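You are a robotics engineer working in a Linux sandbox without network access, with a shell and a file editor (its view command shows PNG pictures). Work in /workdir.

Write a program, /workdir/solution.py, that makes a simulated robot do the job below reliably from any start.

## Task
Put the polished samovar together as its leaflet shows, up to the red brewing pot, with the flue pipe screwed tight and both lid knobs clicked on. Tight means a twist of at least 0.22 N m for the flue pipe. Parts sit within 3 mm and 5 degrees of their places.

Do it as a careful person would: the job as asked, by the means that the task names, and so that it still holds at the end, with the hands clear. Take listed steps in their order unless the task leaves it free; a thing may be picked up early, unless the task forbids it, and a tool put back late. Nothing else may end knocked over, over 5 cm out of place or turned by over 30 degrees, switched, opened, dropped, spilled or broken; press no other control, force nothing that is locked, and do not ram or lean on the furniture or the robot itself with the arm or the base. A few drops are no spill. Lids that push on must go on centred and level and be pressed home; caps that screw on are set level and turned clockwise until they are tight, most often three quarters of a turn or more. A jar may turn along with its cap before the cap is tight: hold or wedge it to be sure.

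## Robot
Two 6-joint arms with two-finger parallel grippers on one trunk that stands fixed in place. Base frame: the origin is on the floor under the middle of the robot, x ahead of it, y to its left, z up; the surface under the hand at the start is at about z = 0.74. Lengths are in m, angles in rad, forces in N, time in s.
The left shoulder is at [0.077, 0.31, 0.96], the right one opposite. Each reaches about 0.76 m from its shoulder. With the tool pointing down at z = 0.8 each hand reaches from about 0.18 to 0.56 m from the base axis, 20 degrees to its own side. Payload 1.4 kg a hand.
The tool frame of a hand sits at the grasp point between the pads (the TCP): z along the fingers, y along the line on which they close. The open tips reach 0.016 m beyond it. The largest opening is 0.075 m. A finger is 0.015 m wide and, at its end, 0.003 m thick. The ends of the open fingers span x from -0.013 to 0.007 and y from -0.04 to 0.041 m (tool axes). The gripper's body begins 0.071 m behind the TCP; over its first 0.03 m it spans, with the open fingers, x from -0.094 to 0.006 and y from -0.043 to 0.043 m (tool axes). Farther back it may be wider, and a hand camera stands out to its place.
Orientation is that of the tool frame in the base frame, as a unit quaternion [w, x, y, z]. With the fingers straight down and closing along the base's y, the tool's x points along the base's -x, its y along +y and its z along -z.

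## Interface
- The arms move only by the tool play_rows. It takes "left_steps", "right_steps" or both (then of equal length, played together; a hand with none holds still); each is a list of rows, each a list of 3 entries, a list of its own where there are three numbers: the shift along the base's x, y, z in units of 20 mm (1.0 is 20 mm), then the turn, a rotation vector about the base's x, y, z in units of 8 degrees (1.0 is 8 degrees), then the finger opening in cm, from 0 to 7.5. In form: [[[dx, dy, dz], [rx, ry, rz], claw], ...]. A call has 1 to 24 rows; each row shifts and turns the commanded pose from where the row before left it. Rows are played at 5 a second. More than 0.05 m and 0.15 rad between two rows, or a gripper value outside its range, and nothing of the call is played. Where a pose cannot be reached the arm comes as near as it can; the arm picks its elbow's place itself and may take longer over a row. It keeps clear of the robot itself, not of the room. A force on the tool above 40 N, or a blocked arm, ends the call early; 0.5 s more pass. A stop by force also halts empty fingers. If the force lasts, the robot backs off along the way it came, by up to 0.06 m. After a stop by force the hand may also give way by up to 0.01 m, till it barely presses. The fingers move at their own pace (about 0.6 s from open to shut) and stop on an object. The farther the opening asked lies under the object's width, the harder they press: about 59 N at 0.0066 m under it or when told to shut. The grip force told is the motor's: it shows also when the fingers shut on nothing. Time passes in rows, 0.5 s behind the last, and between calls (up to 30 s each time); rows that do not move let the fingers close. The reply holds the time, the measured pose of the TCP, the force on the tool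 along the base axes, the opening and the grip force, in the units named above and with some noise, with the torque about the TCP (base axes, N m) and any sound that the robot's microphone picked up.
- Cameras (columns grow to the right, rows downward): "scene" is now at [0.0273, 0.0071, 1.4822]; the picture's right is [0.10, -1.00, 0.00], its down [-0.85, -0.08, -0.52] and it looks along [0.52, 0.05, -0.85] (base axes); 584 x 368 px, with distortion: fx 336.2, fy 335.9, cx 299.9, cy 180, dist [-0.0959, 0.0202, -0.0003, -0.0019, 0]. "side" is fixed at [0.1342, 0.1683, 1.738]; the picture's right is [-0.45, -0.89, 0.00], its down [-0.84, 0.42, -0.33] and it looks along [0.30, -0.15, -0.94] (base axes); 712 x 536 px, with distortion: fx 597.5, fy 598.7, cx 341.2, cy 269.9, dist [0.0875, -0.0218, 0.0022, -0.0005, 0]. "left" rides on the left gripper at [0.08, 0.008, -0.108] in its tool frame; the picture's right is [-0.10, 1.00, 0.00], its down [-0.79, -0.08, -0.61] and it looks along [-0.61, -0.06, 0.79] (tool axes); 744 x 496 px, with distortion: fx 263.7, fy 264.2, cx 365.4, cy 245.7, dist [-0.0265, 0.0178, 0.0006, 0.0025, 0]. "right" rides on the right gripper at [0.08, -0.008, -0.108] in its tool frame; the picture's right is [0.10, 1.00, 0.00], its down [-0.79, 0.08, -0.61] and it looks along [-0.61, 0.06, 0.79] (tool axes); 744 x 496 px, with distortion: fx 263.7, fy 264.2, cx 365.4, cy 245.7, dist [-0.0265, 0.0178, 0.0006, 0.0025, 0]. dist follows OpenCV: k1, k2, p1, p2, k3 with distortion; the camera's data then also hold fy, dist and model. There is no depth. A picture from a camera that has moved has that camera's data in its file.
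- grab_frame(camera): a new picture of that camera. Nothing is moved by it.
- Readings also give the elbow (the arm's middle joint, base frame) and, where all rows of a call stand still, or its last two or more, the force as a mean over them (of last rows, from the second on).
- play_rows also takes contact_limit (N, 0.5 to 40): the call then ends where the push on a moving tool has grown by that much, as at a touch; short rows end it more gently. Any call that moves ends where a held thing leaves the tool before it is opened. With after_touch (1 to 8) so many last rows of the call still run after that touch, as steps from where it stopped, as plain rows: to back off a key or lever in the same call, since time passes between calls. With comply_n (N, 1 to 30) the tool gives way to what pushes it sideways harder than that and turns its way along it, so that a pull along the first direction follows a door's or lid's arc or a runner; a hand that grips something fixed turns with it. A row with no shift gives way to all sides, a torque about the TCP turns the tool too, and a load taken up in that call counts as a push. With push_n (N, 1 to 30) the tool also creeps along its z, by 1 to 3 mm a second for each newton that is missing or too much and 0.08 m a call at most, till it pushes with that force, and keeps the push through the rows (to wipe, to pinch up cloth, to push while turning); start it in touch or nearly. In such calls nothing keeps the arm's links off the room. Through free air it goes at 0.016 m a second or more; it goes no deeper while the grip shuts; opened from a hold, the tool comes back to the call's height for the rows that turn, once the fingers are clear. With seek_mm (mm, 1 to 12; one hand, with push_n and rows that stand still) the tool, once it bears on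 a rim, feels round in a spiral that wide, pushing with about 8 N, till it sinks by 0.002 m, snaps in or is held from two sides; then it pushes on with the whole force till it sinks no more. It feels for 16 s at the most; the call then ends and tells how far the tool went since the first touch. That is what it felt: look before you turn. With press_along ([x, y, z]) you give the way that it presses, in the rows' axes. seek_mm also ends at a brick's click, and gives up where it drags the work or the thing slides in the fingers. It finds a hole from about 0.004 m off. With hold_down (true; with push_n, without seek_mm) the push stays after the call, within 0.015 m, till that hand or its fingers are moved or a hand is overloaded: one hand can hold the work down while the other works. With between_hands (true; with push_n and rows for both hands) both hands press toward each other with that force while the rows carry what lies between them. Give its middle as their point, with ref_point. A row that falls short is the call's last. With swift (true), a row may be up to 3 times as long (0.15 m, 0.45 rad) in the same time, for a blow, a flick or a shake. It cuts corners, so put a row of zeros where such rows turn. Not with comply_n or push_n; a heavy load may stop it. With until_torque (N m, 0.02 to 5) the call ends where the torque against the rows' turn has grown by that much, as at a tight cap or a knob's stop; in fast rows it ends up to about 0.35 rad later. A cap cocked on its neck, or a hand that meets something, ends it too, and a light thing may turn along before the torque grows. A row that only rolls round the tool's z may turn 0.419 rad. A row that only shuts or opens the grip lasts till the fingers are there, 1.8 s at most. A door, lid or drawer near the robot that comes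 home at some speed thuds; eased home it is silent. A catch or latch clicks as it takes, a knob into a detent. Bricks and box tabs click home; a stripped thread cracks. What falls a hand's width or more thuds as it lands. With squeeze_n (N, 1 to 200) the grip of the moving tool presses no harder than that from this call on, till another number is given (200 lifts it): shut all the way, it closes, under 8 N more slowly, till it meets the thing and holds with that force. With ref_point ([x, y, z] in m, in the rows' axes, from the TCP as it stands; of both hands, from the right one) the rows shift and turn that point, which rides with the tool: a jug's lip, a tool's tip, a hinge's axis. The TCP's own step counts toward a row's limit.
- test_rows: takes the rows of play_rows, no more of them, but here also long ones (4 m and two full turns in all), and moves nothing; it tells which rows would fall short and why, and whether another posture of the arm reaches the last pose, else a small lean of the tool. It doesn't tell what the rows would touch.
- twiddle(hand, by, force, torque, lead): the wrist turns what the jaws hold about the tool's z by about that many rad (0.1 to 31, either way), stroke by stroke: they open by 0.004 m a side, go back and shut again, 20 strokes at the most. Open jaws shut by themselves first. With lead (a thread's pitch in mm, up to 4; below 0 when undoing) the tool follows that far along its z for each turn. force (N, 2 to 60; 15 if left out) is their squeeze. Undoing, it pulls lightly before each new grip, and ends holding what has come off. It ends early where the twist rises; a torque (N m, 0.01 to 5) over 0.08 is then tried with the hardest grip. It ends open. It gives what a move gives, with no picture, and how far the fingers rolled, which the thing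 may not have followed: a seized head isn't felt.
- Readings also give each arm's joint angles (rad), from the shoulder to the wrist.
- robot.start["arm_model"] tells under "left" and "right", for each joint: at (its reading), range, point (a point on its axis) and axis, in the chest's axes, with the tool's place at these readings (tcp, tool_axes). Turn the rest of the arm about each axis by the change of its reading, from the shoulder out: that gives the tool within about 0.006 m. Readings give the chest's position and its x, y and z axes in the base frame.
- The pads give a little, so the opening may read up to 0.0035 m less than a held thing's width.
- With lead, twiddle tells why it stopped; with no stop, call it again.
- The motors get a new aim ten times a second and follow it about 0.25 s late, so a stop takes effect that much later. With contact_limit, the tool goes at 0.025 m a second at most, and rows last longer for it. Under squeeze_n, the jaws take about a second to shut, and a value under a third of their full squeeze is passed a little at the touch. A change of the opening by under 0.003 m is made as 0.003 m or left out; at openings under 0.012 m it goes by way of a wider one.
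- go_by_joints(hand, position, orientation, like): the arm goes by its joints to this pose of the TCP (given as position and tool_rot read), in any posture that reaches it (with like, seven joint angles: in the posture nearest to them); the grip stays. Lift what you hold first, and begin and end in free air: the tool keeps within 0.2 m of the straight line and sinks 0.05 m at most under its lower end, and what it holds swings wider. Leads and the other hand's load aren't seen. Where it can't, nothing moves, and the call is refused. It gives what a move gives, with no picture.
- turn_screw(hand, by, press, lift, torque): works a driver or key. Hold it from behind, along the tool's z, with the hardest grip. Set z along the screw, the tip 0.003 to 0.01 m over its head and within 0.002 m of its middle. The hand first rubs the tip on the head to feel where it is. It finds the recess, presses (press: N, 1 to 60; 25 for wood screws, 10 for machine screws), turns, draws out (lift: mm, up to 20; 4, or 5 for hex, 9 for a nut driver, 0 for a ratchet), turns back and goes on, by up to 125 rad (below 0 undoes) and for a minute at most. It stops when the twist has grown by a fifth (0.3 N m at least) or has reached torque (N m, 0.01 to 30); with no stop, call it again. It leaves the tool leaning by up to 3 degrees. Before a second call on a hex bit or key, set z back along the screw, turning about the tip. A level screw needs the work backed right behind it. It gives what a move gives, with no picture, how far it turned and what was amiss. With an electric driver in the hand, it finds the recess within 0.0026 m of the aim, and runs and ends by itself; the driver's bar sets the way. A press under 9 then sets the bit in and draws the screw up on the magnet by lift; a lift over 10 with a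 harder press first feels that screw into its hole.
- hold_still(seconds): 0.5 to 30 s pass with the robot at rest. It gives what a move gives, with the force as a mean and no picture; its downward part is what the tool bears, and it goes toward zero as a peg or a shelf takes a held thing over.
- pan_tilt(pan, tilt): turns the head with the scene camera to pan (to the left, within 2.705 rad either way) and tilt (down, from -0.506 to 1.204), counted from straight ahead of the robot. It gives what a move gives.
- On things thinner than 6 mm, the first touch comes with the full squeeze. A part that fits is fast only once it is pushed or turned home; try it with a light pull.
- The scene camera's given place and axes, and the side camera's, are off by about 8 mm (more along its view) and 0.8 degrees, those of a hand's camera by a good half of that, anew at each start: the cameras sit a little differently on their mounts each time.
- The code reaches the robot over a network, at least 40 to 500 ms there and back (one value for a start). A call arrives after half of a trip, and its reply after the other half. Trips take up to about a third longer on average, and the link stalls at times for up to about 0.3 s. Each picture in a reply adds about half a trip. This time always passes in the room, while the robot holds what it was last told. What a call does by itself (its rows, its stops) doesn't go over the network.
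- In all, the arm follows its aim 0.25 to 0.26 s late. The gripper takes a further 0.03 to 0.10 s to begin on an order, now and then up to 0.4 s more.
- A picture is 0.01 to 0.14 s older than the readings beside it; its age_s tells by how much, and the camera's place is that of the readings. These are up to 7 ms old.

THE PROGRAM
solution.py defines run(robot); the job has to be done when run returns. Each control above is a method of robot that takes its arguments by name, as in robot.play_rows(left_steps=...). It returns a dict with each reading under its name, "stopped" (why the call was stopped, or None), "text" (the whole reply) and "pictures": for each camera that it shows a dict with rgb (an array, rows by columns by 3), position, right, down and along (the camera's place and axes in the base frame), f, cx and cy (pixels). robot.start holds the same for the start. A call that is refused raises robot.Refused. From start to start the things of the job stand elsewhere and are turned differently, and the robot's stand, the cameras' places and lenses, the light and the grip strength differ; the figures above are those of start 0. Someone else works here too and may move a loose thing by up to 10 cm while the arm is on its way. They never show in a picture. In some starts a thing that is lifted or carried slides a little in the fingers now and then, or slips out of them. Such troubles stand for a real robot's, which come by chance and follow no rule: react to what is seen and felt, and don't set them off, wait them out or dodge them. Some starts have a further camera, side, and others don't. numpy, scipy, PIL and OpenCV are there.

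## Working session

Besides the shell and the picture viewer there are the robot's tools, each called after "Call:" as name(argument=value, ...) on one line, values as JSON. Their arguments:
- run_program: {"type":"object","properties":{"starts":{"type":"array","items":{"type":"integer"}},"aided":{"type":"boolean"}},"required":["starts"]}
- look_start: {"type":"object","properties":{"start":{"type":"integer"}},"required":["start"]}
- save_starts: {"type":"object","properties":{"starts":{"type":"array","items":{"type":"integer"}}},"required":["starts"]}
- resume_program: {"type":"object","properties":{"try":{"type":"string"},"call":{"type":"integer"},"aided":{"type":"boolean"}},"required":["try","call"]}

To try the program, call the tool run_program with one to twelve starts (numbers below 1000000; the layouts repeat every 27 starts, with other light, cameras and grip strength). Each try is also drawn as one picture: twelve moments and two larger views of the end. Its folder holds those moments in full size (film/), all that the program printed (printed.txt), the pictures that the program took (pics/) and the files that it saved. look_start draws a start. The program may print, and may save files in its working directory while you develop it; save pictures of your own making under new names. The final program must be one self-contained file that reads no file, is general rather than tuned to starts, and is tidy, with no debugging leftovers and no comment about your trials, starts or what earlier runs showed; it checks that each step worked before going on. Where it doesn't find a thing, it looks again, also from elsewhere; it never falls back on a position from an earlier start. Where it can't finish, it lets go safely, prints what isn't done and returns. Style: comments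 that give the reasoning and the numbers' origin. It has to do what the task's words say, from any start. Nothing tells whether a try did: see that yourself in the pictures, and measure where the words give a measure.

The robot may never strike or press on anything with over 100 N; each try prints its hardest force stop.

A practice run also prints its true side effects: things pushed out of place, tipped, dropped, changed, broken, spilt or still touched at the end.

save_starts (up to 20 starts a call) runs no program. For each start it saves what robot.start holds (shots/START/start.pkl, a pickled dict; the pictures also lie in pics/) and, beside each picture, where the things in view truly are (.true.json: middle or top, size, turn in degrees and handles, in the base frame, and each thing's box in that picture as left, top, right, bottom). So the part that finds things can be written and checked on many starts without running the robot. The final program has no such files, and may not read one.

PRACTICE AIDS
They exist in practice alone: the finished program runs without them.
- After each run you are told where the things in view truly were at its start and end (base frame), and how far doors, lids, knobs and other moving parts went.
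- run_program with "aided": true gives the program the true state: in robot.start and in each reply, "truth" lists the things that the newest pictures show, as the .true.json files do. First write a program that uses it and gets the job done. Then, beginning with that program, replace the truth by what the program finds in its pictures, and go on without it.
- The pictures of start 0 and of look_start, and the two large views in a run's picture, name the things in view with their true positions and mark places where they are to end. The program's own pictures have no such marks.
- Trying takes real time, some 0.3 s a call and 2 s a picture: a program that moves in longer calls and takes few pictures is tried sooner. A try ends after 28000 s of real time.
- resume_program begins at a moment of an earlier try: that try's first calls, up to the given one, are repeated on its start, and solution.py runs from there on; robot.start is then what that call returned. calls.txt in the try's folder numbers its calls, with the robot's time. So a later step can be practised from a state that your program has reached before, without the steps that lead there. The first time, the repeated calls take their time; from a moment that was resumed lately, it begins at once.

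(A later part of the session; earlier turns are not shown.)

```bash
cd /workdir && cat src/e_picture.py src/f_world.py
```

```text
# ----------------------------------------------------------------------------
# Pictures, and fitting a shape's edges to them
# ----------------------------------------------------------------------------

# Mean and spread of each finish in (log brightness, yellowness, redness), with the table top as white.
LOOKS, LOOKS_SPREAD = np.array([
    [(-0.3, 0.03, 0.03), (0.45, 0.07, 0.07)],  # room
    [(-0.1, 0, 0), (0.22, 0.02, 0.02)],  # table
    [(-0.35, 0.46, 0.22), (0.5, 0.1, 0.12)],  # brass
    [(-0.6, -0.035, -0.02), (0.42, 0.035, 0.03)],  # steel
    [(-1.15, 0.05, 0.04), (0.45, 0.06, 0.06)],  # tin
    [(-1.25, 0.03, 0.06), (0.35, 0.06, 0.06)],  # black
    [(-0.75, 0.02, 0.68), (0.45, 0.06, 0.25)],  # red
    [(-0.4, 0.2, 0.2), (0.3, 0.04, 0.05)],  # wood
    [(-1.2, -0.02, 0), (0.4, 0.06, 0.06)],  # hand
    [(0, 0.02, 0.01), (0.25, 0.04, 0.04)],  # white
]).transpose(1, 0, 2)


class Picture:
    def __init__(self, data, camera=None):
        self.camera = camera
        self.rgb = rgb = data["rgb"].astype(np.float32)
        self.size = np.array(rgb.shape[1::-1])
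        self.focal = np.array([data["f"], data.get("fy", data["f"])])
        self.middle = np.array([data["cx"], data["cy"]])
        self.dist = np.array(data.get("dist", np.zeros(5)), float)
        axes = np.column_stack([data["right"], data["down"], data["along"]])
        self.told = pose(Rotation.from_matrix(axes).as_matrix(), data["position"])
        r, g, b = np.moveaxis(cv2.GaussianBlur(rgb, (0, 0), 0.55) / self._white(), -1, 0)
        grey = 0.3 * r + 0.59 * g + 0.11 * b
        self.plain = np.dstack([grey, g - b, r - g])
        self.looks = np.dstack([np.log(grey + 0.03), (g - b) / (grey + 0.1), (r - g) / (grey + 0.1)])

    def _white(self):
        """The commonest pale colour where the table should be."""
        pixels = self.grid(8)
        rays = self.rays(pixels) @ self.told[:3, :3].T
        spots = on_level(self.told[:3, 3], rays, TABLE_Z)
        colours = self.rgb[pixels[:, 1], pixels[:, 0]]
        pale = (colours.min(1) > np.maximum(0.65 * colours.max(1), 70)) & (colours.max(1) < 250)
        table = pale & (np.abs(spots[:, :2] - [0.48, 0.2]) < [0.25, 0.55]).all(1)
        colours = colours[table if table.sum() > 150 else pale if pale.any() else slice(None)]
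        level = colours.sum(1)
        return np.median(colours[level >= np.median(level)], 0) + 1

    def likeness(self):
        """An image for each finish, 0 to 1: how well it explains a pixel, against the finish that does so best."""
        def odds(mean, sigma):
            off = np.square(cv2.transform(self.looks, np.column_stack([np.diag(1 / sigma), -mean / sigma])))
            return np.square(np.square(5 / (5 + cv2.transform(off, np.ones((1, 3)))))) / float(sigma.prod())

        images = np.array(list(map(odds, LOOKS, LOOKS_SPREAD)))
        for finish in (BRASS, RED, BLACK):  # the colour of thin parts is blurred with the table's
            images[finish] += 0.4 * odds(LOOKS[[finish, TABLE]].mean(0), LOOKS_SPREAD[[finish, TABLE]].mean(0))
        # Black parts are glossy, and may look like anything dark and grey.
        images[BLACK] = np.max([images[BLACK], images[HAND], images[STEEL] * ramp(self.looks[..., 0], -0.4, -0.8)], 0)
        return images / images.max(0)

    def grid(self, step):
        return np.mgrid[0:self.size[1]:step, 0:self.size[0]:step].reshape(2, -1).T[:, ::-1]

    def project(self, points):
        """Pixels of points given in the camera's frame."""
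        xy = np.clip(points[..., :2] / np.maximum(points[..., 2:], 1e-3), -2, 2)
        x, y, r2 = xy[..., 0], xy[..., 1], np.square(xy).sum(-1)
        k1, k2, p1, p2, k3 = self.dist
        bent = np.stack([2 * p1 * x * y + p2 * (r2 + 2 * x * x),
                         p1 * (r2 + 2 * y * y) + 2 * p2 * x * y], -1)
        return (xy * (1 + r2 * (k1 + r2 * (k2 + r2 * k3)))[..., None] + bent) * self.focal + self.middle

    def rays(self, pixels):
        ideal = (np.asarray(pixels, float).reshape(-1, 1, 2) - self.middle) / self.focal
        xy = cv2.undistortPoints(ideal, np.eye(3), self.dist)[:, 0]
        return unit(np.column_stack([xy, np.ones(len(xy))]))

    def holds(self, pixels, border=0):
        return ((pixels >= border) & (pixels <= self.size - 1 - border)).all(-1)


def on_level(eye, rays, z):
    return eye + rays * ((z - eye[2]) / np.minimum(rays[:, 2:], -1e-6))


def sampled(image, pixels):
    """Interpolated values of an image at an (n, m, 2) array of pixels."""
    return cv2.remap(image, pixels.astype(np.float32), None, cv2.INTER_LINEAR,
                     borderMode=cv2.BORDER_REPLICATE)


class Patch:
    """The pixels that the first `count` of the `placed` shapes should cover, and a band round them
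    that should look different."""

    def __init__(self, picture, camera, placed, count):
        skin = np.vstack([apply(inverse(camera) @ T, shape.coarse_skin) for shape, T in placed[:count]])
        corners = np.clip(picture.project(skin), 0, picture.size)
        # The grid does not depend on how a shape is turned, so that turns can be compared closely.
        shape, T = placed[0]
        across = shape.radius * picture.focal[0] / length(apply(inverse(camera) @ T, shape.centre))
        stride = max(round(across / (12 + 150 * shape.radius)), 1)
        (x0, y0), (x1, y1) = corners.min(0) // stride - 3, corners.max(0) // stride + 5
        grid = np.mgrid[x0:x1, y0:y1] * stride
        pixels = grid.reshape(2, -1).T
        _, finish, owner = cast(camera[:3, 3], picture.rays(pixels) @ camera[:3, :3].T, placed)
        own = (owner >= 0) & (owner < count) & (finish != WHITE) & picture.holds(pixels)
        self.area = own.sum() * stride ** 2
        main = shape.exact[0].finish
        inner, outer = (cv2.dilate(own.reshape(grid.shape[1:]).astype(np.uint8), np.ones((k, k))).ravel() for k in (3, 7))
        keep = own | (outer > inner) & (finish != main) & picture.holds(pixels)
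        self.pixels, self.finish = pixels[keep], np.where(own, finish, main)[keep]
        self.own = own[keep]

    def scores(self, likeness, unexplained, shifts):
        """How well the patch matches at each shift; 1 at best."""
        x, y = np.clip((self.pixels[:, None] + shifts).round().astype(int), 0, np.subtract(unexplained.shape[::-1], 1)).T
        return (likeness[self.finish, y, x] * np.where(self.own, unexplained[y, x], -0.6)).sum(1) / (self.own.sum() + 1e-9)


class Outline:
    """The edge points that the first of the `placed` shapes should show in a picture."""

    def __init__(self, picture, camera, placed):
        shape, T = placed[0]
        seen_as = inverse(camera) @ T
        pixel = length(apply(seen_as, shape.centre)) / picture.focal[0]
        self.spacing = np.clip(shape.radius / pixel / 20, 1.5, 3.5)
        local, ways = shape.edges(inverse(seen_as)[:3, 3], self.spacing * pixel)
        points = apply(seen_as, local)
        keep = picture.holds(picture.project(points), 4) & (points[:, 2] > 0.02)
        local, points, ways = local[keep], points[keep], ways[keep] @ seen_as[:3, :3].T
        pixels, depth = picture.project(points), length(points)
        slope = np.stack([picture.project(points + 1e-5 * e) - pixels for e in np.eye(3)], -1) / 1e-5
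        normals = unit(np.einsum("nij,nj->ni", slope, ways)[:, ::-1] * [1, -1])
        rate = np.einsum("ni,nij->nj", normals, slope)  # px along the normal for each m of shift

        # Rays through the point and to either side tell whether it shows, and between what.
        aside = 1.3 * rate / (np.square(rate).sum(1, keepdims=True) + 1)
        rays = unit(np.vstack([points, points - aside, points + aside])) @ camera[:3, :3].T
        t, finish, owner = (a.reshape(3, -1) for a in cast(camera[:3, 3], rays, placed))
        own = owner[1:] == 0
        covered = (t[0] < depth - 1.2 * MM) | (~own & (t[1:] < depth - 2 * MM)).any(0)
        keep = ~covered & own.any(0)

        self.local, self.pixels, self.normals = local[keep], pixels[keep], normals[keep]
        self.finish = finish[1:, keep]
        self.outward = np.sign(t[2] - t[1])[keep] * (np.abs(t[2] - t[1]) > 3 * MM)[keep]
        rate = rate[keep] @ seen_as[:3, :3]
        self.jacobian = np.hstack([rate, np.cross(self.local, rate)])
        # The mix of the three looks that tells the two sides apart best, scaled to give 1.
        step = LOOKS[self.finish[1]] - LOOKS[self.finish[0]]
        mix = step / np.square(LOOKS_SPREAD[self.finish]).sum(0)
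        power = (mix * step).sum(1)
        self.signed = power > 2.5
        self.mix = self.signed[:, None] * mix / (power[:, None] + 1e-9)

    def evidence(self, step, pick=slice(None)):
        """0 to 1: how much a step in the looks is that of the expected edge, and that of any edge."""
        expected = ramp(np.einsum("nmi,ni->nm", step, self.mix[pick]), 0.1, 0.55)
        return expected, ramp(length(step * [1, 2.5, 2.5]), 0.025, 0.14) * np.where(self.signed[pick, None], 0.3, 1)

    def best_shift(self, picture, spread):
        """The shift in pixels that lays the outline best on the picture; `spread` is its covariance."""
        reach = np.clip(3.5 * np.sqrt(np.diag(spread)), 3, 60)
        stride = np.clip(reach.max() / 20, 1, 2)
        shifts = np.mgrid[-reach[0]:reach[0]:stride, -reach[1]:reach[1]:stride].reshape(2, -1).T
        pick = slice(None, None, len(self.pixels) // 150 + 1)
        pixels, aside = self.pixels[pick, None] + shifts, 2 * self.normals[pick, None]
        found = np.maximum(*self.evidence(sampled(picture.looks, pixels + aside) - sampled(picture.looks, pixels - aside), pick))
        score = np.average(found, 0, np.where(self.signed[pick], 1, 0.3))
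        odd = np.einsum("ni,ij,nj->n", shifts, np.linalg.inv(spread + np.eye(2)), shifts)
        return shifts[np.argmax(score - 0.01 * odd)]

    def candidates(self, picture, reach):
        """Offsets along each normal at which the picture has a fitting edge, and their weights."""
        offsets = np.arange(-int(2 * reach) - 4, int(2 * reach) + 5) / 2
        line = self.pixels[:, None] + offsets[:, None] * self.normals[:, None]
        across = self.normals[:, None, ::-1] * [1, -1]
        plain, looks = (sum(sampled(image, line + k * across) for k in (-1, 0, 1)) / 3
                        for image in (picture.plain, picture.looks))
        # Colour is blurred over some pixels and brightness is not: the one picks, the other places.
        steep = length((plain[:, 2:] - plain[:, :-2]) * [1, 0.8, 0.6])
        left, mid, right = steep[:, 2:-4], steep[:, 3:-3], steep[:, 4:-2]
        wide = self.evidence(looks[:, 8:] - looks[:, :-8])[0]
        narrow = self.evidence(looks[:, 6:-2] - looks[:, 2:-6])[1]
        weight = np.maximum(wide, narrow) * mid / (mid + 0.01 + 0.035 * plain[:, 4:-4, 0])
        weight *= (mid > left) & (mid >= right)
        exact = offsets[4:-4] + np.clip(0.25 * (right - left) / (2 * mid - left - right + 1e-9), -1, 1)
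        best = np.argsort(-weight / (1 + (exact / reach) ** 2), 1)[:, :4]
        return np.take_along_axis(exact, best, 1), np.take_along_axis(weight, best, 1)


def matched(offsets, weights, expected, blur):
    """Each point's likely edge offset, and how sure the match is, at a tolerance of `blur` px."""
    near = weights * np.exp(-0.5 * np.square((offsets - expected[:, None]) / blur))
    total = near.sum(1)
    return (near * offsets).sum(1) / (total + 1e-12), total / (total + 0.15)


# ----------------------------------------------------------------------------
# What is known of the scene. One Kalman filter holds the arms' and cameras'
# calibration together with the parts' poses, so that a hand's place relative to
# a part is known to a fraction of a millimetre though neither is in the room.
# ----------------------------------------------------------------------------

def spread(shift_mm, turn_deg):
    """Six standard deviations, from one or three of each kind."""
    return np.concatenate([np.broadcast_to(shift_mm, 3) * MM, np.broadcast_to(turn_deg, 3) * DEG])


class Body:
    """Something whose pose relative to a parent is estimated. Without a parent it is in the room."""

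    def __init__(self, world, parent, local, doubt=None, shape=None):
        self.world, self.parent, self.local, self.shape = world, parent, local, shape
        self.slot = None if doubt is None else world.enrol(self, doubt)

    def pose(self):
        return self.parent.pose() @ self.local if self.parent else self.local

    def sensitivity(self):
        """How the pose changes with each number that the filter estimates."""
        out = (adjoint(inverse(self.local)) @ self.parent.sensitivity() if self.parent
               else np.zeros((6, len(self.world.cov))))
        if self.slot:
            out[:, self.slot] += np.eye(6)
        return out

    def correct(self, step):
        self.local = nudged(self.local, step)

    def root(self):
        return self.parent.root() if self.parent else self

    def rides_on(self, other):
        return self is other or bool(self.parent and self.parent.rides_on(other))


class Linkage(Body):
    """An arm. Its true tool pose follows from the motors' readings and from `local`: the error of
    its base (6), the joints' offsets (6), their sag under gravity (3) and their present play (6)."""

    PLAY = np.array([0.07, 0.08, 0.08, 0.12, 0.12, 0.2]) * DEG
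    BACKLASH = 0.15 * DEG  # of the first joint, either way; gravity takes up that of the others

    def __init__(self, world, side, start):
        doubt = np.concatenate([spread(12, 0.8), np.array([1, 1, 1, 3.5, 3, 3]) * DEG,
                                np.array([0.05, 0.12, 0.3]) * DEG, self.PLAY])
        super().__init__(world, None, np.zeros(21), doubt)
        self.side, self.load, self.q = side, 0.0, joints_read(side, start)
        self.fingers = {sign: Body(world, self, pose(), shape=FINGERS[sign]) for sign in FINGERS}
        self.read(start)
        self.mount = inverse(forward(side, self.q)) @ Picture(start["pictures"][side]).told
        self.camera = Body(world, self, self.mount, spread((3, 3, 6), 0.45))
        self.q_seen = self.q

    def read(self, reply):
        w, x, y, z = reply[self.side + "_tool_rot"]
        self.reading = pose(Rotation.from_quat([x, y, z, w]).as_matrix(), reply[self.side + "_position"])
        self.read_pose(self.reading)
        self.width = reply[self.side + "_grip_width"]
        for sign, finger in self.fingers.items():
            finger.local = pose(at=sign * self.width / 2 * EY)

    def read_pose(self, T):
        q = joints_for(self.side, T)
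        q[0] = np.clip(self.q[0], q[0] - self.BACKLASH, q[0] + self.BACKLASH)
        self.q = q
        self.torques = gravity_torques(chain(self.side, self.q), self.load)
        self.correct(0)

    def correct(self, step):
        self.local = self.local + step
        root = pose(at=shoulder(self.side))
        self.base = nudged(root, self.local[:6]) @ inverse(root)
        self.frames = self.frames_at(self.q, self.torques)

    def offsets(self, torques):
        return self.local[6:12] + self.local[15:] + np.r_[0, self.local[12:15], 0, 0] * torques

    def frames_at(self, q, torques=None):
        offsets = self.offsets(self.torques if torques is None else torques)
        return [self.base @ T for T in chain(self.side, q + offsets)]

    def posture(self, T):
        """The readings at which the tool truly is at T."""
        return joints_for(self.side, inverse(self.base) @ T) - self.offsets(self.torques)

    def pose(self):
        return self.frames[-1]

    def sensitivity(self):
        out, joints = np.zeros((6, len(self.world.cov))), jacobian(self.frames)
        out[:, self.slot] = np.hstack([adjoint(inverse(self.pose()) @ self.base @ pose(at=shoulder(self.side))),
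                                       joints, joints[:, 1:4] * self.torques[1:4], joints])
        return out

    def renew_play(self):
        """A joint that has moved since the last picture sits elsewhere in its play."""
        moved = np.abs(self.q - self.q_seen)
        kept = np.exp(-moved / 0.03 - moved.max() / 0.3)
        index = np.arange(self.slot.stop - 6, self.slot.stop)
        cov = self.world.cov
        cov[index] *= kept[:, None]
        cov[:, index] *= kept
        cov[index, index] += (1 - kept ** 2) * self.PLAY ** 2
        self.correct(np.r_[np.zeros(15), (kept - 1) * self.local[15:]])
        self.q_seen = self.q

    def shapes(self, q=None, stalk=True):
        """All that the arm is made of, with poses: as it stands, or in the posture q."""
        frames = self.frames if q is None else self.frames_at(q)
        return ([(finger.shape, frames[-1] @ finger.local) for finger in self.fingers.values()]
                + [(PALM, frames[-1])] + [(CAMERA_STALK, frames[-1])] * stalk
                + [(shape, frames[j]) for j, shape in LIMB_SHAPES])


# A part that is where it is thought to be shows about 0.7 of its edges; up to 0.3 are matched by chance.
FITS, CHANCE = 0.45, 0.3
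Trial = collections.namedtuple("Trial", "evidence quality pose state")


class World:
    def __init__(self):
        self.cov = np.zeros((0, 0))
        self.bodies, self.arms, self.things = [], [], []
        self.clutter = []  # clouds of points that stand for things outside the job
        self.heard = ""
        self.heading = 0.0  # of the table, which may stand askew to the robot
        self.table_edges = []
        self.trunk = Body(self, None, pose(), spread((8, 8, 1), (0.1, 0.1, 0.7)), TRUNK)

    def enrol(self, body, doubt):
        known = len(self.cov)
        self.cov = np.pad(self.cov, (0, len(doubt)))
        self.cov[known:, known:] = np.diag(np.square(doubt))
        self.bodies.append(body)
        return slice(known, len(self.cov))

    def correct(self, step):
        for body in self.bodies:
            body.correct(step[body.slot])

    def relation(self, base, body):
        """The pose of `body` in the frame of `base` (None: the room), and its sensitivity."""
        if base is None:
            return body.pose(), body.sensitivity()
        T = inverse(base.pose()) @ body.pose()
        return T, body.sensitivity() - adjoint(inverse(T)) @ base.sensitivity()

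    def doubt(self, base, body):
        H = self.relation(base, body)[1]
        return np.sqrt(np.diag(H @ self.cov @ H.T))

    def attach(self, body, parent):
        """From now on `body` moves with `parent`; what is known of it is kept."""
        local, H = self.relation(parent, body)
        F = np.eye(len(self.cov))
        F[body.slot] = H
        self.cov = F @ self.cov @ F.T
        body.parent, body.local = parent, local

    def turn(self, body, by):
        """Takes `body` to lie another way round: changed by the pose `by`, in its own axes."""
        A = adjoint(inverse(by))
        self.cov[body.slot] = A @ self.cov[body.slot]
        self.cov[:, body.slot] = self.cov[:, body.slot] @ A.T
        body.local = body.local @ by

    def loosen(self, body, doubt, about=None):
        """Allows for `body` having moved by `doubt`, in the axes of the pose `about`."""
        A = np.eye(6) if about is None else adjoint(inverse(body.pose()) @ about)
        self.cov[body.slot, body.slot] += A * np.square(doubt) @ A.T

    def reset(self, body, parent, local, doubt, about=None):
        """Forgets what was known of `body`."""
        body.parent, body.local = parent, local
        self.cov[body.slot], self.cov[:, body.slot] = 0, 0
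        self.loosen(body, doubt, about)

    def insist(self, base, body, T, doubt, about):
        """Takes it as measured that `body` is at T, relative to `base`, within `doubt` in the axes of `about`."""
        A = adjoint(inverse(about) @ body.pose())
        H = A @ self.relation(base, body)[1]
        gain = np.linalg.solve(H @ self.cov @ H.T + np.diag(np.square(doubt)), H @ self.cov).T
        self.correct(gain @ A @ change_between(body.pose(), T))
        self.shrink(gain @ H @ self.cov)

    def shrink(self, by):
        self.cov = self.cov - (by + by.T) / 2

    def placed(self, camera, first=None):
        """Every shape that `camera` may see, with its pose."""
        bodies = [first, self.trunk] + [thing for thing in self.things if thing.found]
        return ([(body.shape, body.pose()) for body in dict.fromkeys(bodies) if body]
                + [item for arm in self.arms for item in arm.shapes(stalk=camera is not arm.camera)])

    def outline(self, picture, body):
        return Outline(picture, picture.camera.pose(), self.placed(picture.camera, body))

    def in_plain_view(self, picture, body):
        """Whether most of `body` should show."""
        camera = picture.camera.pose()
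        rays = apply(body.pose(), body.shape.coarse_skin) - camera[:3, 3]
        free = cast(camera[:3, 3], unit(rays), self.placed(picture.camera, body)[1:])[0] > length(rays)
        return (free & picture.holds(picture.project(rays @ camera[:3, :3]))).mean() > 0.5

    def state(self):
        return self.cov.copy(), [(body.parent, body.local) for body in self.bodies]

    def restore(self, state):
        self.cov = state[0].copy()
        for body, (parent, local) in zip(self.bodies, state[1]):
            body.parent, body.local = parent, local
        for arm in self.arms:
            arm.correct(0)

    def trials(self, pictures, body, guesses):
        """Fits `body` to some pictures once for each of `guesses`, and gives the outcomes, the best first.
        A guess changes what is assumed beforehand, and returns by how much better its fit has to be."""
        before, trials = self.state(), []
        for guess in guesses:
            handicap = guess()
            qualities, counts = np.array([self._fit(picture, body) for picture in pictures]).T
            if counts.any():
                quality = np.average(qualities, weights=np.sqrt(counts))
                trials.append(Trial((quality - handicap - CHANCE) * counts.sum(), quality, body.pose(), self.state()))
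            self.restore(before)
        return sorted(trials, key=lambda trial: -trial.evidence)

    def sight(self, pictures, body, guesses=(lambda: 0,)):
        """Corrects the estimate by the best of the trials, if that fits. Gives its quality,
        or None if too little of the body is in view to tell."""
        for best in self.trials(pictures, body, guesses):
            if best.quality > FITS:
                self.restore(best.state)
            return best.quality

    def _fit(self, picture, body):
        """The quality of the fit to one picture, and how much it counts."""
        camera, outline = picture.camera, self.outline(picture, body)
        if len(outline.pixels) < 12:
            return 0, 0
        seen_as, H = self.relation(camera, body)
        prior, total = H @ self.cov @ H.T + 1e-12 * np.eye(6), np.zeros(len(self.cov))

        # Far from its expected place, a body is first looked for as a whole.
        middle = outline.local.mean(0)
        moves = [picture.project(apply(nudged(seen_as, 1e-5 * e), middle)) for e in np.eye(7, 6)]
        A = (np.array(moves[:6]) - moves[6]).T / 1e-5
        left = prior
        if np.trace(A @ prior @ A.T) > 2 ** 2:
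            weight = np.linalg.inv(A @ prior @ A.T + 0.3 * np.eye(2))
            total = self.cov @ H.T @ A.T @ weight @ outline.best_shift(picture, A @ prior @ A.T)
            left = prior - prior @ A.T @ weight @ A @ prior
            self.correct(total)
            outline = None
        J = (outline or self.outline(picture, body)).jacobian
        blur = np.clip(1.5 * np.sqrt(np.sum(J @ left * J) / max(len(J), 1)), 1.4, 5)

        while blur > 0.5:
            outline = outline or self.outline(picture, body)
            if len(outline.pixels) < 12:
                return 0, 0
            # Three more unknowns take up what all edges share: a shift and a swelling, in pixels.
            J = np.column_stack([outline.jacobian, outline.normals, outline.outward])
            H = self.relation(camera, body)[1]
            stiff = np.diag(np.r_[np.zeros(6), 1 / 0.15 ** 2, 1 / 0.15 ** 2, 1 / 0.2 ** 2])
            stiff[:6, :6] = np.linalg.inv(H @ self.cov @ H.T + 1e-12 * np.eye(6))
            offsets, weights = outline.candidates(picture, 2.5 * blur + 1.5)
            now = fit = np.r_[H @ total, 0, 0, 0]
            # Edges are good to about 0.45 px, the shapes to 0.2 mm, and errors are alike over some 12 px.
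            variance = (0.45 ** 2 + np.square(0.2 * MM * length(J[:, :3]))) * 12 / outline.spacing
            for tolerance in np.repeat([blur, max(0.7 * blur, 0.6)], 4):
                found, sure = matched(offsets, weights, J @ (fit - now), tolerance)
                w = sure * np.where(outline.signed, 1, 0.4) / variance
                information = stiff + J.T * w @ J
                fit = np.linalg.solve(information, J.T @ (w * (found + J @ now)))
            gain = self.cov @ H.T @ stiff[:6, :6]
            self.correct(gain @ fit[:6] - total)
            total = gain @ fit[:6]
            telling = np.where(outline.signed, 1, 0.25)
            blur, outline = blur / 2, None
        odd = fit[:6] @ stiff[:6, :6] @ fit[:6]
        learnt = np.linalg.inv(stiff[:6, :6]) - np.linalg.inv(information)[:6, :6]
        self.shrink(gain @ learnt @ gain.T)
        return np.average(sure, weights=telling) * ramp(odd, 90, 40), telling.sum()
```

```bash
cd /workdir && cat src/j_a_search.py src/j_eyes.py src/l_survey.py
```

```text
# ----------------------------------------------------------------------------
# Finding things on the table
# ----------------------------------------------------------------------------

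CELL = 5 * MM
GRID = np.moveaxis(np.mgrid[0.1:1.0:CELL, -0.6:0.95:CELL], 0, -1)  # all that the arms can reach, and the leaflet


class Search:
    """A search of one picture for things that are missing."""

    def __init__(self, world, picture):
        self.world, self.picture = world, picture
        self.unexplained = np.ones(picture.size[::-1], np.float32)
        self.depth = self.unexplained * FAR
        self.pixels = picture.grid(2)
        self.rays = picture.rays(self.pixels + 0.5)
        self.explain(world.placed(picture.camera))

    def explain(self, placed):
        """Takes what these shapes account for, and what they hide, out of the search."""
        camera, (x, y) = self.picture.camera.pose(), self.pixels.T
        t, finish, owner = cast(camera[:3, 3], self.rays @ camera[:3, :3].T, placed)
        explained, depth = np.zeros_like(self.depth), np.full_like(self.depth, FAR)
        explained[y, x] = (owner >= 0) * np.where(finish == HAND, 1, ramp(self.picture.likeness[finish, y, x], 0, 0.5))
        explained[y, x] *= finish != WHITE
        depth[y, x] = t
        self.unexplained *= 1 - cv2.dilate(explained, np.ones((4, 4)))
        self.depth = np.minimum(self.depth, cv2.erode(depth, np.ones((2, 2))))

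    def plan_view(self, image, z=TABLE_Z, grid=GRID):
        """The image as laid out over `grid` on the level z; zero where that does not show."""
        points = apply(inverse(self.picture.camera.pose()), np.insert(grid, 2, z, axis=-1))
        pixels = self.picture.project(points)
        shows = self.picture.holds(pixels) & (points[..., 2] > 0.05) & (length(points) < sampled(self.depth, pixels))
        return sampled(image, pixels) * shows

    def likely(self, places):
        """Another kit lies along the table, with like knobs. Ours keeps within 0.4 m of its large parts."""
        large = [thing.first_place[:2] for thing in self.world.things
                 if thing.first_place is not None and thing.kind in (URN, FOOT, LID, POT)]
        along = rot_z(self.world.heading)[:2, 1]
        return 1 - 0.8 * ramp(np.abs((places - np.mean(large, 0)) @ along), 0.42, 0.55) if len(large) == 4 else 1

    def room_heading(self, roughly):
        """The direction that most lines of the table, the walls and the floor share, or are square to.
        Level lines keep their direction in a plan view, whatever their height."""
        plan = self.plan_view(self.picture.plain[..., 0])
        slopes = np.array(np.gradient(cv2.GaussianBlur(plan, (0, 0), 1.5)))[:, cv2.erode(plan, np.ones((15, 15))) > 0]
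        headings = roughly + np.arange(-35, 35, 0.5) * DEG
        votes = [np.minimum(length(slopes.T), 0.02) @ np.exp(-np.square(wrap(bearing(slopes) - heading, np.pi / 2) / (2 * DEG)))
                 for heading in headings]
        return headings[np.argmax(votes)]

    def table_edges(self):
        """For each side of the table, the outward direction and how far it surely reaches that way: up to
        0.15 m beyond our things, if it shows so far and keeps its colour."""
        middles = np.array([thing.middle()[:2] for thing in self.world.things])
        for quarter in range(4):
            out, along = rot_z(self.world.heading + quarter * np.pi / 2)[:2, :2].T
            reach = max(middles @ out) + np.arange(0, 0.17, CELL)
            lines = reach[:, None, None] * out + np.linspace(min(middles @ along), max(middles @ along), 80)[:, None] * along
            looks = np.dstack([self.plan_view(image, grid=lines) for image in cv2.split(self.picture.looks)]) * [1, 2.5, 2.5]
            for edge, inner, outer in zip(reach, looks, looks[3:]):
                # An edge makes a step of 0.3 to 1; shadows and things make 0.15 at most.
                shows = inner.any(1) & outer.any(1)
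                if shows.sum() < 15 or length(np.median((outer - inner)[shows], 0)) > 0.2:
                    break
            yield out, edge

    def spots(self, thing):
        """Where `thing` matches the picture's colours: a score and the likeliest poses for each spot."""
        picture, camera = self.picture, self.picture.camera.pose()
        group = [(each.shape, inverse(thing.pose()) @ each.pose()) for each in thing.group()]
        others, mark = self.world.placed(picture.camera), group[0][0].exact[0]
        centre = apply(group[0][1], mark.centre)

        def matches(lies, at, reach):
            """Each way of lying at its best place near `at`: (area explained, score, pose), the best first."""
            found = []
            for T in lies:
                T = shifted(T, np.r_[at - apply(T, centre)[:2], 0])
                spot = apply(inverse(camera) @ T, centre)
                patch = Patch(picture, camera, [(shape, T @ local) for shape, local in group] + others, len(group))
                shifts = np.mgrid[-1:1:13j, -1:1:13j].reshape(2, -1).T * reach * picture.focal[0] / length(spot)
                scores = patch.scores(picture.likeness, self.unexplained, shifts) * ramp(patch.area, 0, 20)
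                ray = picture.rays(picture.project(spot) + shifts[scores.argmax()]) @ camera[:3, :3].T
                T = shifted(T, on_level(camera[:3, 3], ray, apply(T, centre)[2])[0] - apply(T, centre))
                found.append(((scores.max() - 0.2) * patch.area, scores.max(), T))
            return sorted(found, key=lambda match: -match[0])

        # Where to begin: patches of its main finish that are of about its size.
        lies = [T for rest in thing.kind.rests[:None if thing.strayed else 1] for T in thing.kind.ways_to_lie(rest)]
        plan, table = (self.plan_view(image, apply(lies[0], centre)[2]) for image in (
            picture.likeness[mark.finish] * self.unexplained, picture.likeness[[TABLE, WHITE]].max(0)))
        near, round_it, table = (cv2.GaussianBlur(image, (0, 0), share * min(mark.radius, 0.05) / CELL)
                                 for image, share in ((plan, 0.45), (plan, 1.3), (table, 2)))
        # The table's edges are lines that are longer than any part.
        offsets = np.mgrid[-22:23, -22:23].T @ rot_z(self.world.heading)[:2, :2]
        lines = [cv2.morphologyEx(near, cv2.MORPH_OPEN, (np.abs(offset) <= 0.5).astype(np.uint8)) for offset in offsets.T]
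        promise = (near - np.max([0.8 * round_it, *lines], 0)) * ramp(table, -0.3, 0.7) * self.likely(GRID)
        for _ in range(8):
            if promise.max() < 0.04:
                return
            seed = GRID.reshape(-1, 2)[promise.argmax()]
            promise[length(GRID - seed) < 1.3 * mark.radius + 0.01] = 0
            _, score, T = matches(lies[::3], seed, min(mark.radius, 0.03) + 8 * MM)[0]
            if score > 0.2:
                poses, close = [], matches(lies, seed := apply(T, centre)[:2], 10 * MM)
                for *_, T in close:
                    if all(length(change_between(T, other)[3:]) > 25 * DEG for other in poses):
                        poses.append(T)
                promise[length(GRID - seed) < 1.3 * mark.radius] = 0
                yield close[0][1] * self.likely(seed), poses[:3]

    def finds(self, thing):
        """Of the spots, those where its edges fit as well: (merit, trial) for each."""
        world, camera = self.world, self.picture.camera

        def guess(T):
            middle = pose(at=apply(T, thing.shape.centre))
            world.reset(thing, None, T, spread((30, 30, 0.3), (0.2, 0.2, 8)), middle)
            ray = pose(swing(EZ, (middle - camera.pose())[:3, 3] + 1e-9))
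            world.insist(camera, thing, T, spread((2, 2, 999), 999), middle @ ray)
            return 0

        for score, poses in self.spots(thing):
            if score > 0.4:
                for trial in world.trials([self.picture], thing.group()[0], [functools.partial(guess, T) for T in poses])[:1]:
                    if (merit := score + 2 * trial.quality) > 1.8:  # the thing itself scores about 0.85 + 2 * 0.7
                        yield merit, trial

    def find(self, thing):
        finds = list(self.finds(thing))
        # Foot and lid look alike, and so do ring and crown: a spot is left to the one that it suits better.
        for other in self.world.things:
            if not other.found and {thing.kind, other.kind} in ({FOOT, LID}, {RING, CROWN}):
                for rival, its in self.finds(other):
                    finds = [(merit, own) for merit, own in finds
                             if merit > rival or length((own.pose - its.pose)[:2, 3]) > 30 * MM]
        if finds:
            self.world.restore(max(finds, key=lambda find: find[0])[1].state)
            self.world.loosen(thing, spread((1, 1, 0), (0, 0, 3)), pose(at=thing.middle()))
            thing.set_found(True)
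            for each in thing.group():
                each.first_place = each.middle() if each.first_place is None else each.first_place
            self.explain([(each.shape, each.pose()) for each in thing.group()])
            if thing.kind is LEAFLET:
                self.world.heading = self.room_heading(bearing(thing.pose()[:, 0]))

    def clutter(self):
        """Points that stand for the colourful things which are no part of the job. From one picture
        they are taken to fill each column that is hidden from the table up, to 0.13 m."""
        colourful = (length(self.picture.looks[..., 1:]) > 0.2) * self.unexplained
        known = cKDTree(np.vstack([thing.skin()[:, :2] for thing in self.world.things if thing.found]))
        filled, layers = known.query(GRID, distance_upper_bound=22 * MM)[0] > 1, []
        for z in TABLE_Z + np.arange(0.004, 0.13, 0.008):
            filled &= self.plan_view(colourful, z) > 0.5
            layers.append(np.insert(GRID[filled], 2, z, axis=1))
        return layers


# ----------------------------------------------------------------------------
# Looking
# ----------------------------------------------------------------------------

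GONE = 0.2  # the quality of fit under which a thing is surely not there


class Eyes:
    def __init__(self, robot, world):
        self.robot, self.world = robot, world
        self.head = Body(world, None, pose())
        self.head_camera = Body(world, self.head, pose(), spread((8, 8, 14), 0.8))
        for arm in world.arms:
            self.see_fingers(arm, Picture(robot.start["pictures"][arm.side], arm.camera))

    def see_fingers(self, arm, picture):
        """The fingers show how the camera sits on its mount."""
        for finger in arm.fingers.values():
            self.world.sight([picture], finger)

    def picture(self, arm=None):
        """A new picture from a hand, or from the head."""
        def grab(name, camera):
            return Picture(self.robot.grab_frame(camera=name)["pictures"][name], camera)

        if not arm:
            picture = grab("scene", self.head_camera)
            self.head.local = picture.told
            return picture
        # A picture is a little older than the place told with it, so the arm has to be at rest.
        for attempt in range(4):
            if attempt:
                arm.take_in(self.robot.hold_still(seconds=0.5))
            picture = grab(arm.side, arm.camera)
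            off = change_between(arm.reading @ arm.mount, picture.told)
            if length(off[:3]) < 2.5 * MM:
                arm.mount = nudged(arm.mount, 0.05 * off)  # single readings are rounded; their mean is not
                break
        arm.read_pose(picture.told @ inverse(arm.mount))
        arm.renew_play()
        if not arm.held:
            self.see_fingers(arm, picture)
        return picture

    def take_stock(self, picture, enough=99, but=(), within=FAR):
        """Places the camera by the things that show best, till `enough` of them fit. Gives up those that
        are not where they were."""
        world, eye, qualities = self.world, picture.camera.pose()[:3, 3], {}
        for thing in sorted(world.things, key=lambda t: length(t.middle() - eye) / np.sqrt(t.shape.radius)):
            # The leaflet's drawings are known too roughly to go by.
            if (enough and thing.found and thing not in but and thing.kind is not LEAFLET
                    and isinstance(thing.root(), Thing) and length(thing.middle() - eye) < within
                    and (quality := world.sight([picture], thing)) is not None):
                qualities[thing] = quality
                enough -= quality > FITS
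        for thing in world.things:
            group = thing.group()
            best = max(qualities.get(each, 0) for each in group)
            if (thing.found and not (thing.seat and thing.parent) and best < FITS and group[0] in qualities
                    and world.in_plain_view(picture, group[0])
                    and (self.track([picture], group[0], thing) or 0) < FITS and best < GONE):
                thing.set_found(False, maybe_hidden=True)

    def glance(self):
        """Takes stock from the head. Its view is always the same, so its errors would add up in the filter."""
        before = self.world.state()
        self.take_stock(self.picture())
        self.world.restore(before)

    def track(self, pictures, seen, moved):
        """Fits the thing `seen`, allowing that `moved` has been pushed a little or has slid in the fingers."""
        def guess():
            if isinstance(moved.parent, Linkage):
                self.world.loosen(moved, spread((3, 0.7, 5), (2, 5, 2)), moved.parent.pose() @ pose(at=PAD))
            elif moved.parent:
                self.world.loosen(moved, spread(3, 5))
            else:
                self.world.loosen(moved, spread((5, 5, 0.1), (0.1, 0.1, 8)), pose(at=moved.pose()[:3, 3]))
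            return 0.12 if isinstance(moved.parent, Thing) else 0.05  # by so much it has to fit better
        return self.world.sight(pictures, seen, [lambda: 0, guess])

    def look(self, arms, thing, under=None):
        """Fits `thing`, and the part `under` it, to new pictures from these hands. Gives them, and the thing's quality."""
        pictures = [self.picture(arm) for arm in arms]
        for picture in pictures:
            self.take_stock(picture, 2, [thing, under])
        if under:
            self.track(pictures, under, under.root())
        return pictures, self.track(pictures, thing.group()[0], thing)

    def check(self, arms, thing, under=None):
        """Looks, and gives `thing` up if it is not there."""
        pictures, quality = self.look(arms, thing, under)
        if quality is not None and quality < CHANCE:
            thing.set_found(False, maybe_hidden=isinstance(thing.parent, Thing))
            raise Setback(f"{thing} is not where it should be")
        return pictures

    def search(self, arm=None):
        """Takes a picture, and looks in it for all that is missing."""
        self.take_stock(picture := self.picture(arm))
        for thing in self.world.things:
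            if thing.maybe_hidden:
                thing.set_found(True)
                if not (self.world.in_plain_view(picture, largest := thing.group()[0])
                        and (self.world.sight([picture], largest) or 0) > FITS):
                    thing.set_found(False, maybe_hidden=True)
        if not arm:
            self.world.sight([picture], self.world.trunk)
        search = Search(self.world, picture)
        for thing in self.world.things:
            if not thing.found and (thing.parent is None or thing.parent.found):
                search.find(thing)
        return search

    def tell_turn(self, pictures, thing, turns, to_beat=0.0):
        """Tries `thing` changed by each of `turns`. Gives the lead of the one that fits best, in edge points, and
        takes it if that lead is over `to_beat`."""
        def guess(by):
            self.world.turn(thing, by)
            self.world.loosen(thing, spread(0.5, (0, 0, 8)))
            return 0

        seen = thing.group()[0]
        trials = self.world.trials(pictures, seen, [functools.partial(guess, by) for by in turns])
        if not trials or trials[0].quality < FITS:
            return 0
        same = seen.kind.alike(trials[0].pose)
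        lead = trials[0].evidence - max((trial.evidence for trial in trials if all(
            length(change_between(T, trial.pose)[3:]) > 14 * DEG for T in same)), default=0)
        if lead > to_beat:
            self.world.restore(trials[0].state)
        return lead


# ----------------------------------------------------------------------------
# Getting to know where everything is
# ----------------------------------------------------------------------------

class Stuck(Exception):
    """The job cannot be finished."""


class Survey(Hands):
    def __init__(self, robot):
        super().__init__(robot)
        # Large things come first: what they explain in a picture cannot be taken for a small one.
        for kind in (LEAFLET, LID, FOOT, URN, POT, HOLDER, CROWN, RING, PIPE, CAP, KEY, KNOB, KNOB):
            Thing(self.world, kind)
        for x in FORKS:
            fork = pose(rot_x(np.pi / 2), np.array([x, 0, 16.6]) * MM)
            self.world.reset(Thing(self.world, HANDLE), self.the(HOLDER), fork, spread(0.7, 1))
        robot.pan_tilt(pan=0.08, tilt=0.95)  # takes in the table from the trunk to the top of the leaflet

    def the(self, kind):
        return next(thing for thing in self.world.things if thing.kind is kind)

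    def go_and_see(self, thing, T, slant, seen_from):
        """Takes a hand to a new view of `thing` at T, and adds it to the places `seen_from`. Gives that hand, if any."""
        tallest = max((min(2 * other.shape.radius, 0.14) for other in self.missing()), default=0)
        arm, tool = viewpoint([arm for arm in self.arms if not arm.held], thing, T, slant, seen_from,
                              lowest=TABLE_Z + tallest + 50 * MM)
        if arm:
            self.travel(arm, tool)
            seen_from.append(arm.camera.pose()[:3, 3])
        return arm

    def find_all(self, guess=lambda picture, thing: None):
        """Finds what is missing: from the head, then from the hands round its last place, then all over
        the table. `guess` may find it elsewhere than on the table."""
        for arm in self.arms:
            if not arm.held:
                self.park(arm)
        overview = self.eyes.search()
        for arm in self.arms:
            # Till its camera has seen the parts, a hand may be centimetres from where it is read to be.
            if self.world.doubt(None, arm)[3:].max() > 2 * DEG and self.the(URN).found + self.the(FOOT).found:
                self.travel(arm, arm.frames_at(arm.mirrored(OVERLOOK))[-1])
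                self.eyes.take_stock(self.eyes.picture(arm))
        for thing in self.missing():
            seen_from, lying = [], thing.kind.ways_to_lie(thing.kind.rests[0])[0]
            places = [] if thing.first_place is None else [thing.pose(), thing.kind.at_rest(thing.pose())] * 2
            places += [shifted(lying, [x, y, 0]) for y in (-0.2, 0.1, 0.4) for x in (0.25, 0.55)]
            for T in places:
                if not thing.found and (arm := self.go_and_see(thing, T, 45 * DEG, seen_from)):
                    guess(self.eyes.search(arm).picture, thing)
                    del seen_from[:-2]
            if not thing.found:
                raise Stuck(f"{thing} cannot be found")
        self.world.clutter = overview.clutter()
        self.world.table_edges = self.world.table_edges or list(overview.table_edges())

    def examine(self, thing):
        """Sees from close by which way round `thing` lies and, if it has strayed, whether it lies flat."""
        seen_from, turns = [], thing.kind.mix_ups
        lead = 0 if len(turns) > 1 else np.inf
        enough = 2.5 if thing.kind in (FOOT, LID) else 8  # about half of what a good view gives
        if thing.strayed:
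            self.world.loosen(thing, spread(4, 6), pose(at=thing.middle()))
        for view in range(3):
            # The foot's pads show only from low down.
            if (lead < enough or thing.strayed and view < 2) and (
                    arm := self.go_and_see(thing, thing.pose(), (66 if thing.kind is FOOT else 40) * DEG, seen_from)):
                pictures, quality = self.eyes.look([arm], thing)
                lead = max(lead, own := lead < enough and self.eyes.tell_turn(pictures, thing, turns, lead))
                if not own and quality is not None and quality < CHANCE:
                    thing.set_found(False, maybe_hidden=thing.parent is not None)
                    self.eyes.search(arm)
                    raise Setback(f"{thing} is not where it was seen")
        if thing.strayed and (np.abs(change_between(thing.pose(), thing.kind.at_rest(thing.pose()))) < spread(2.5, 5)).all():
            self.rests(thing)
        thing.examined, thing.strayed = True, False
```

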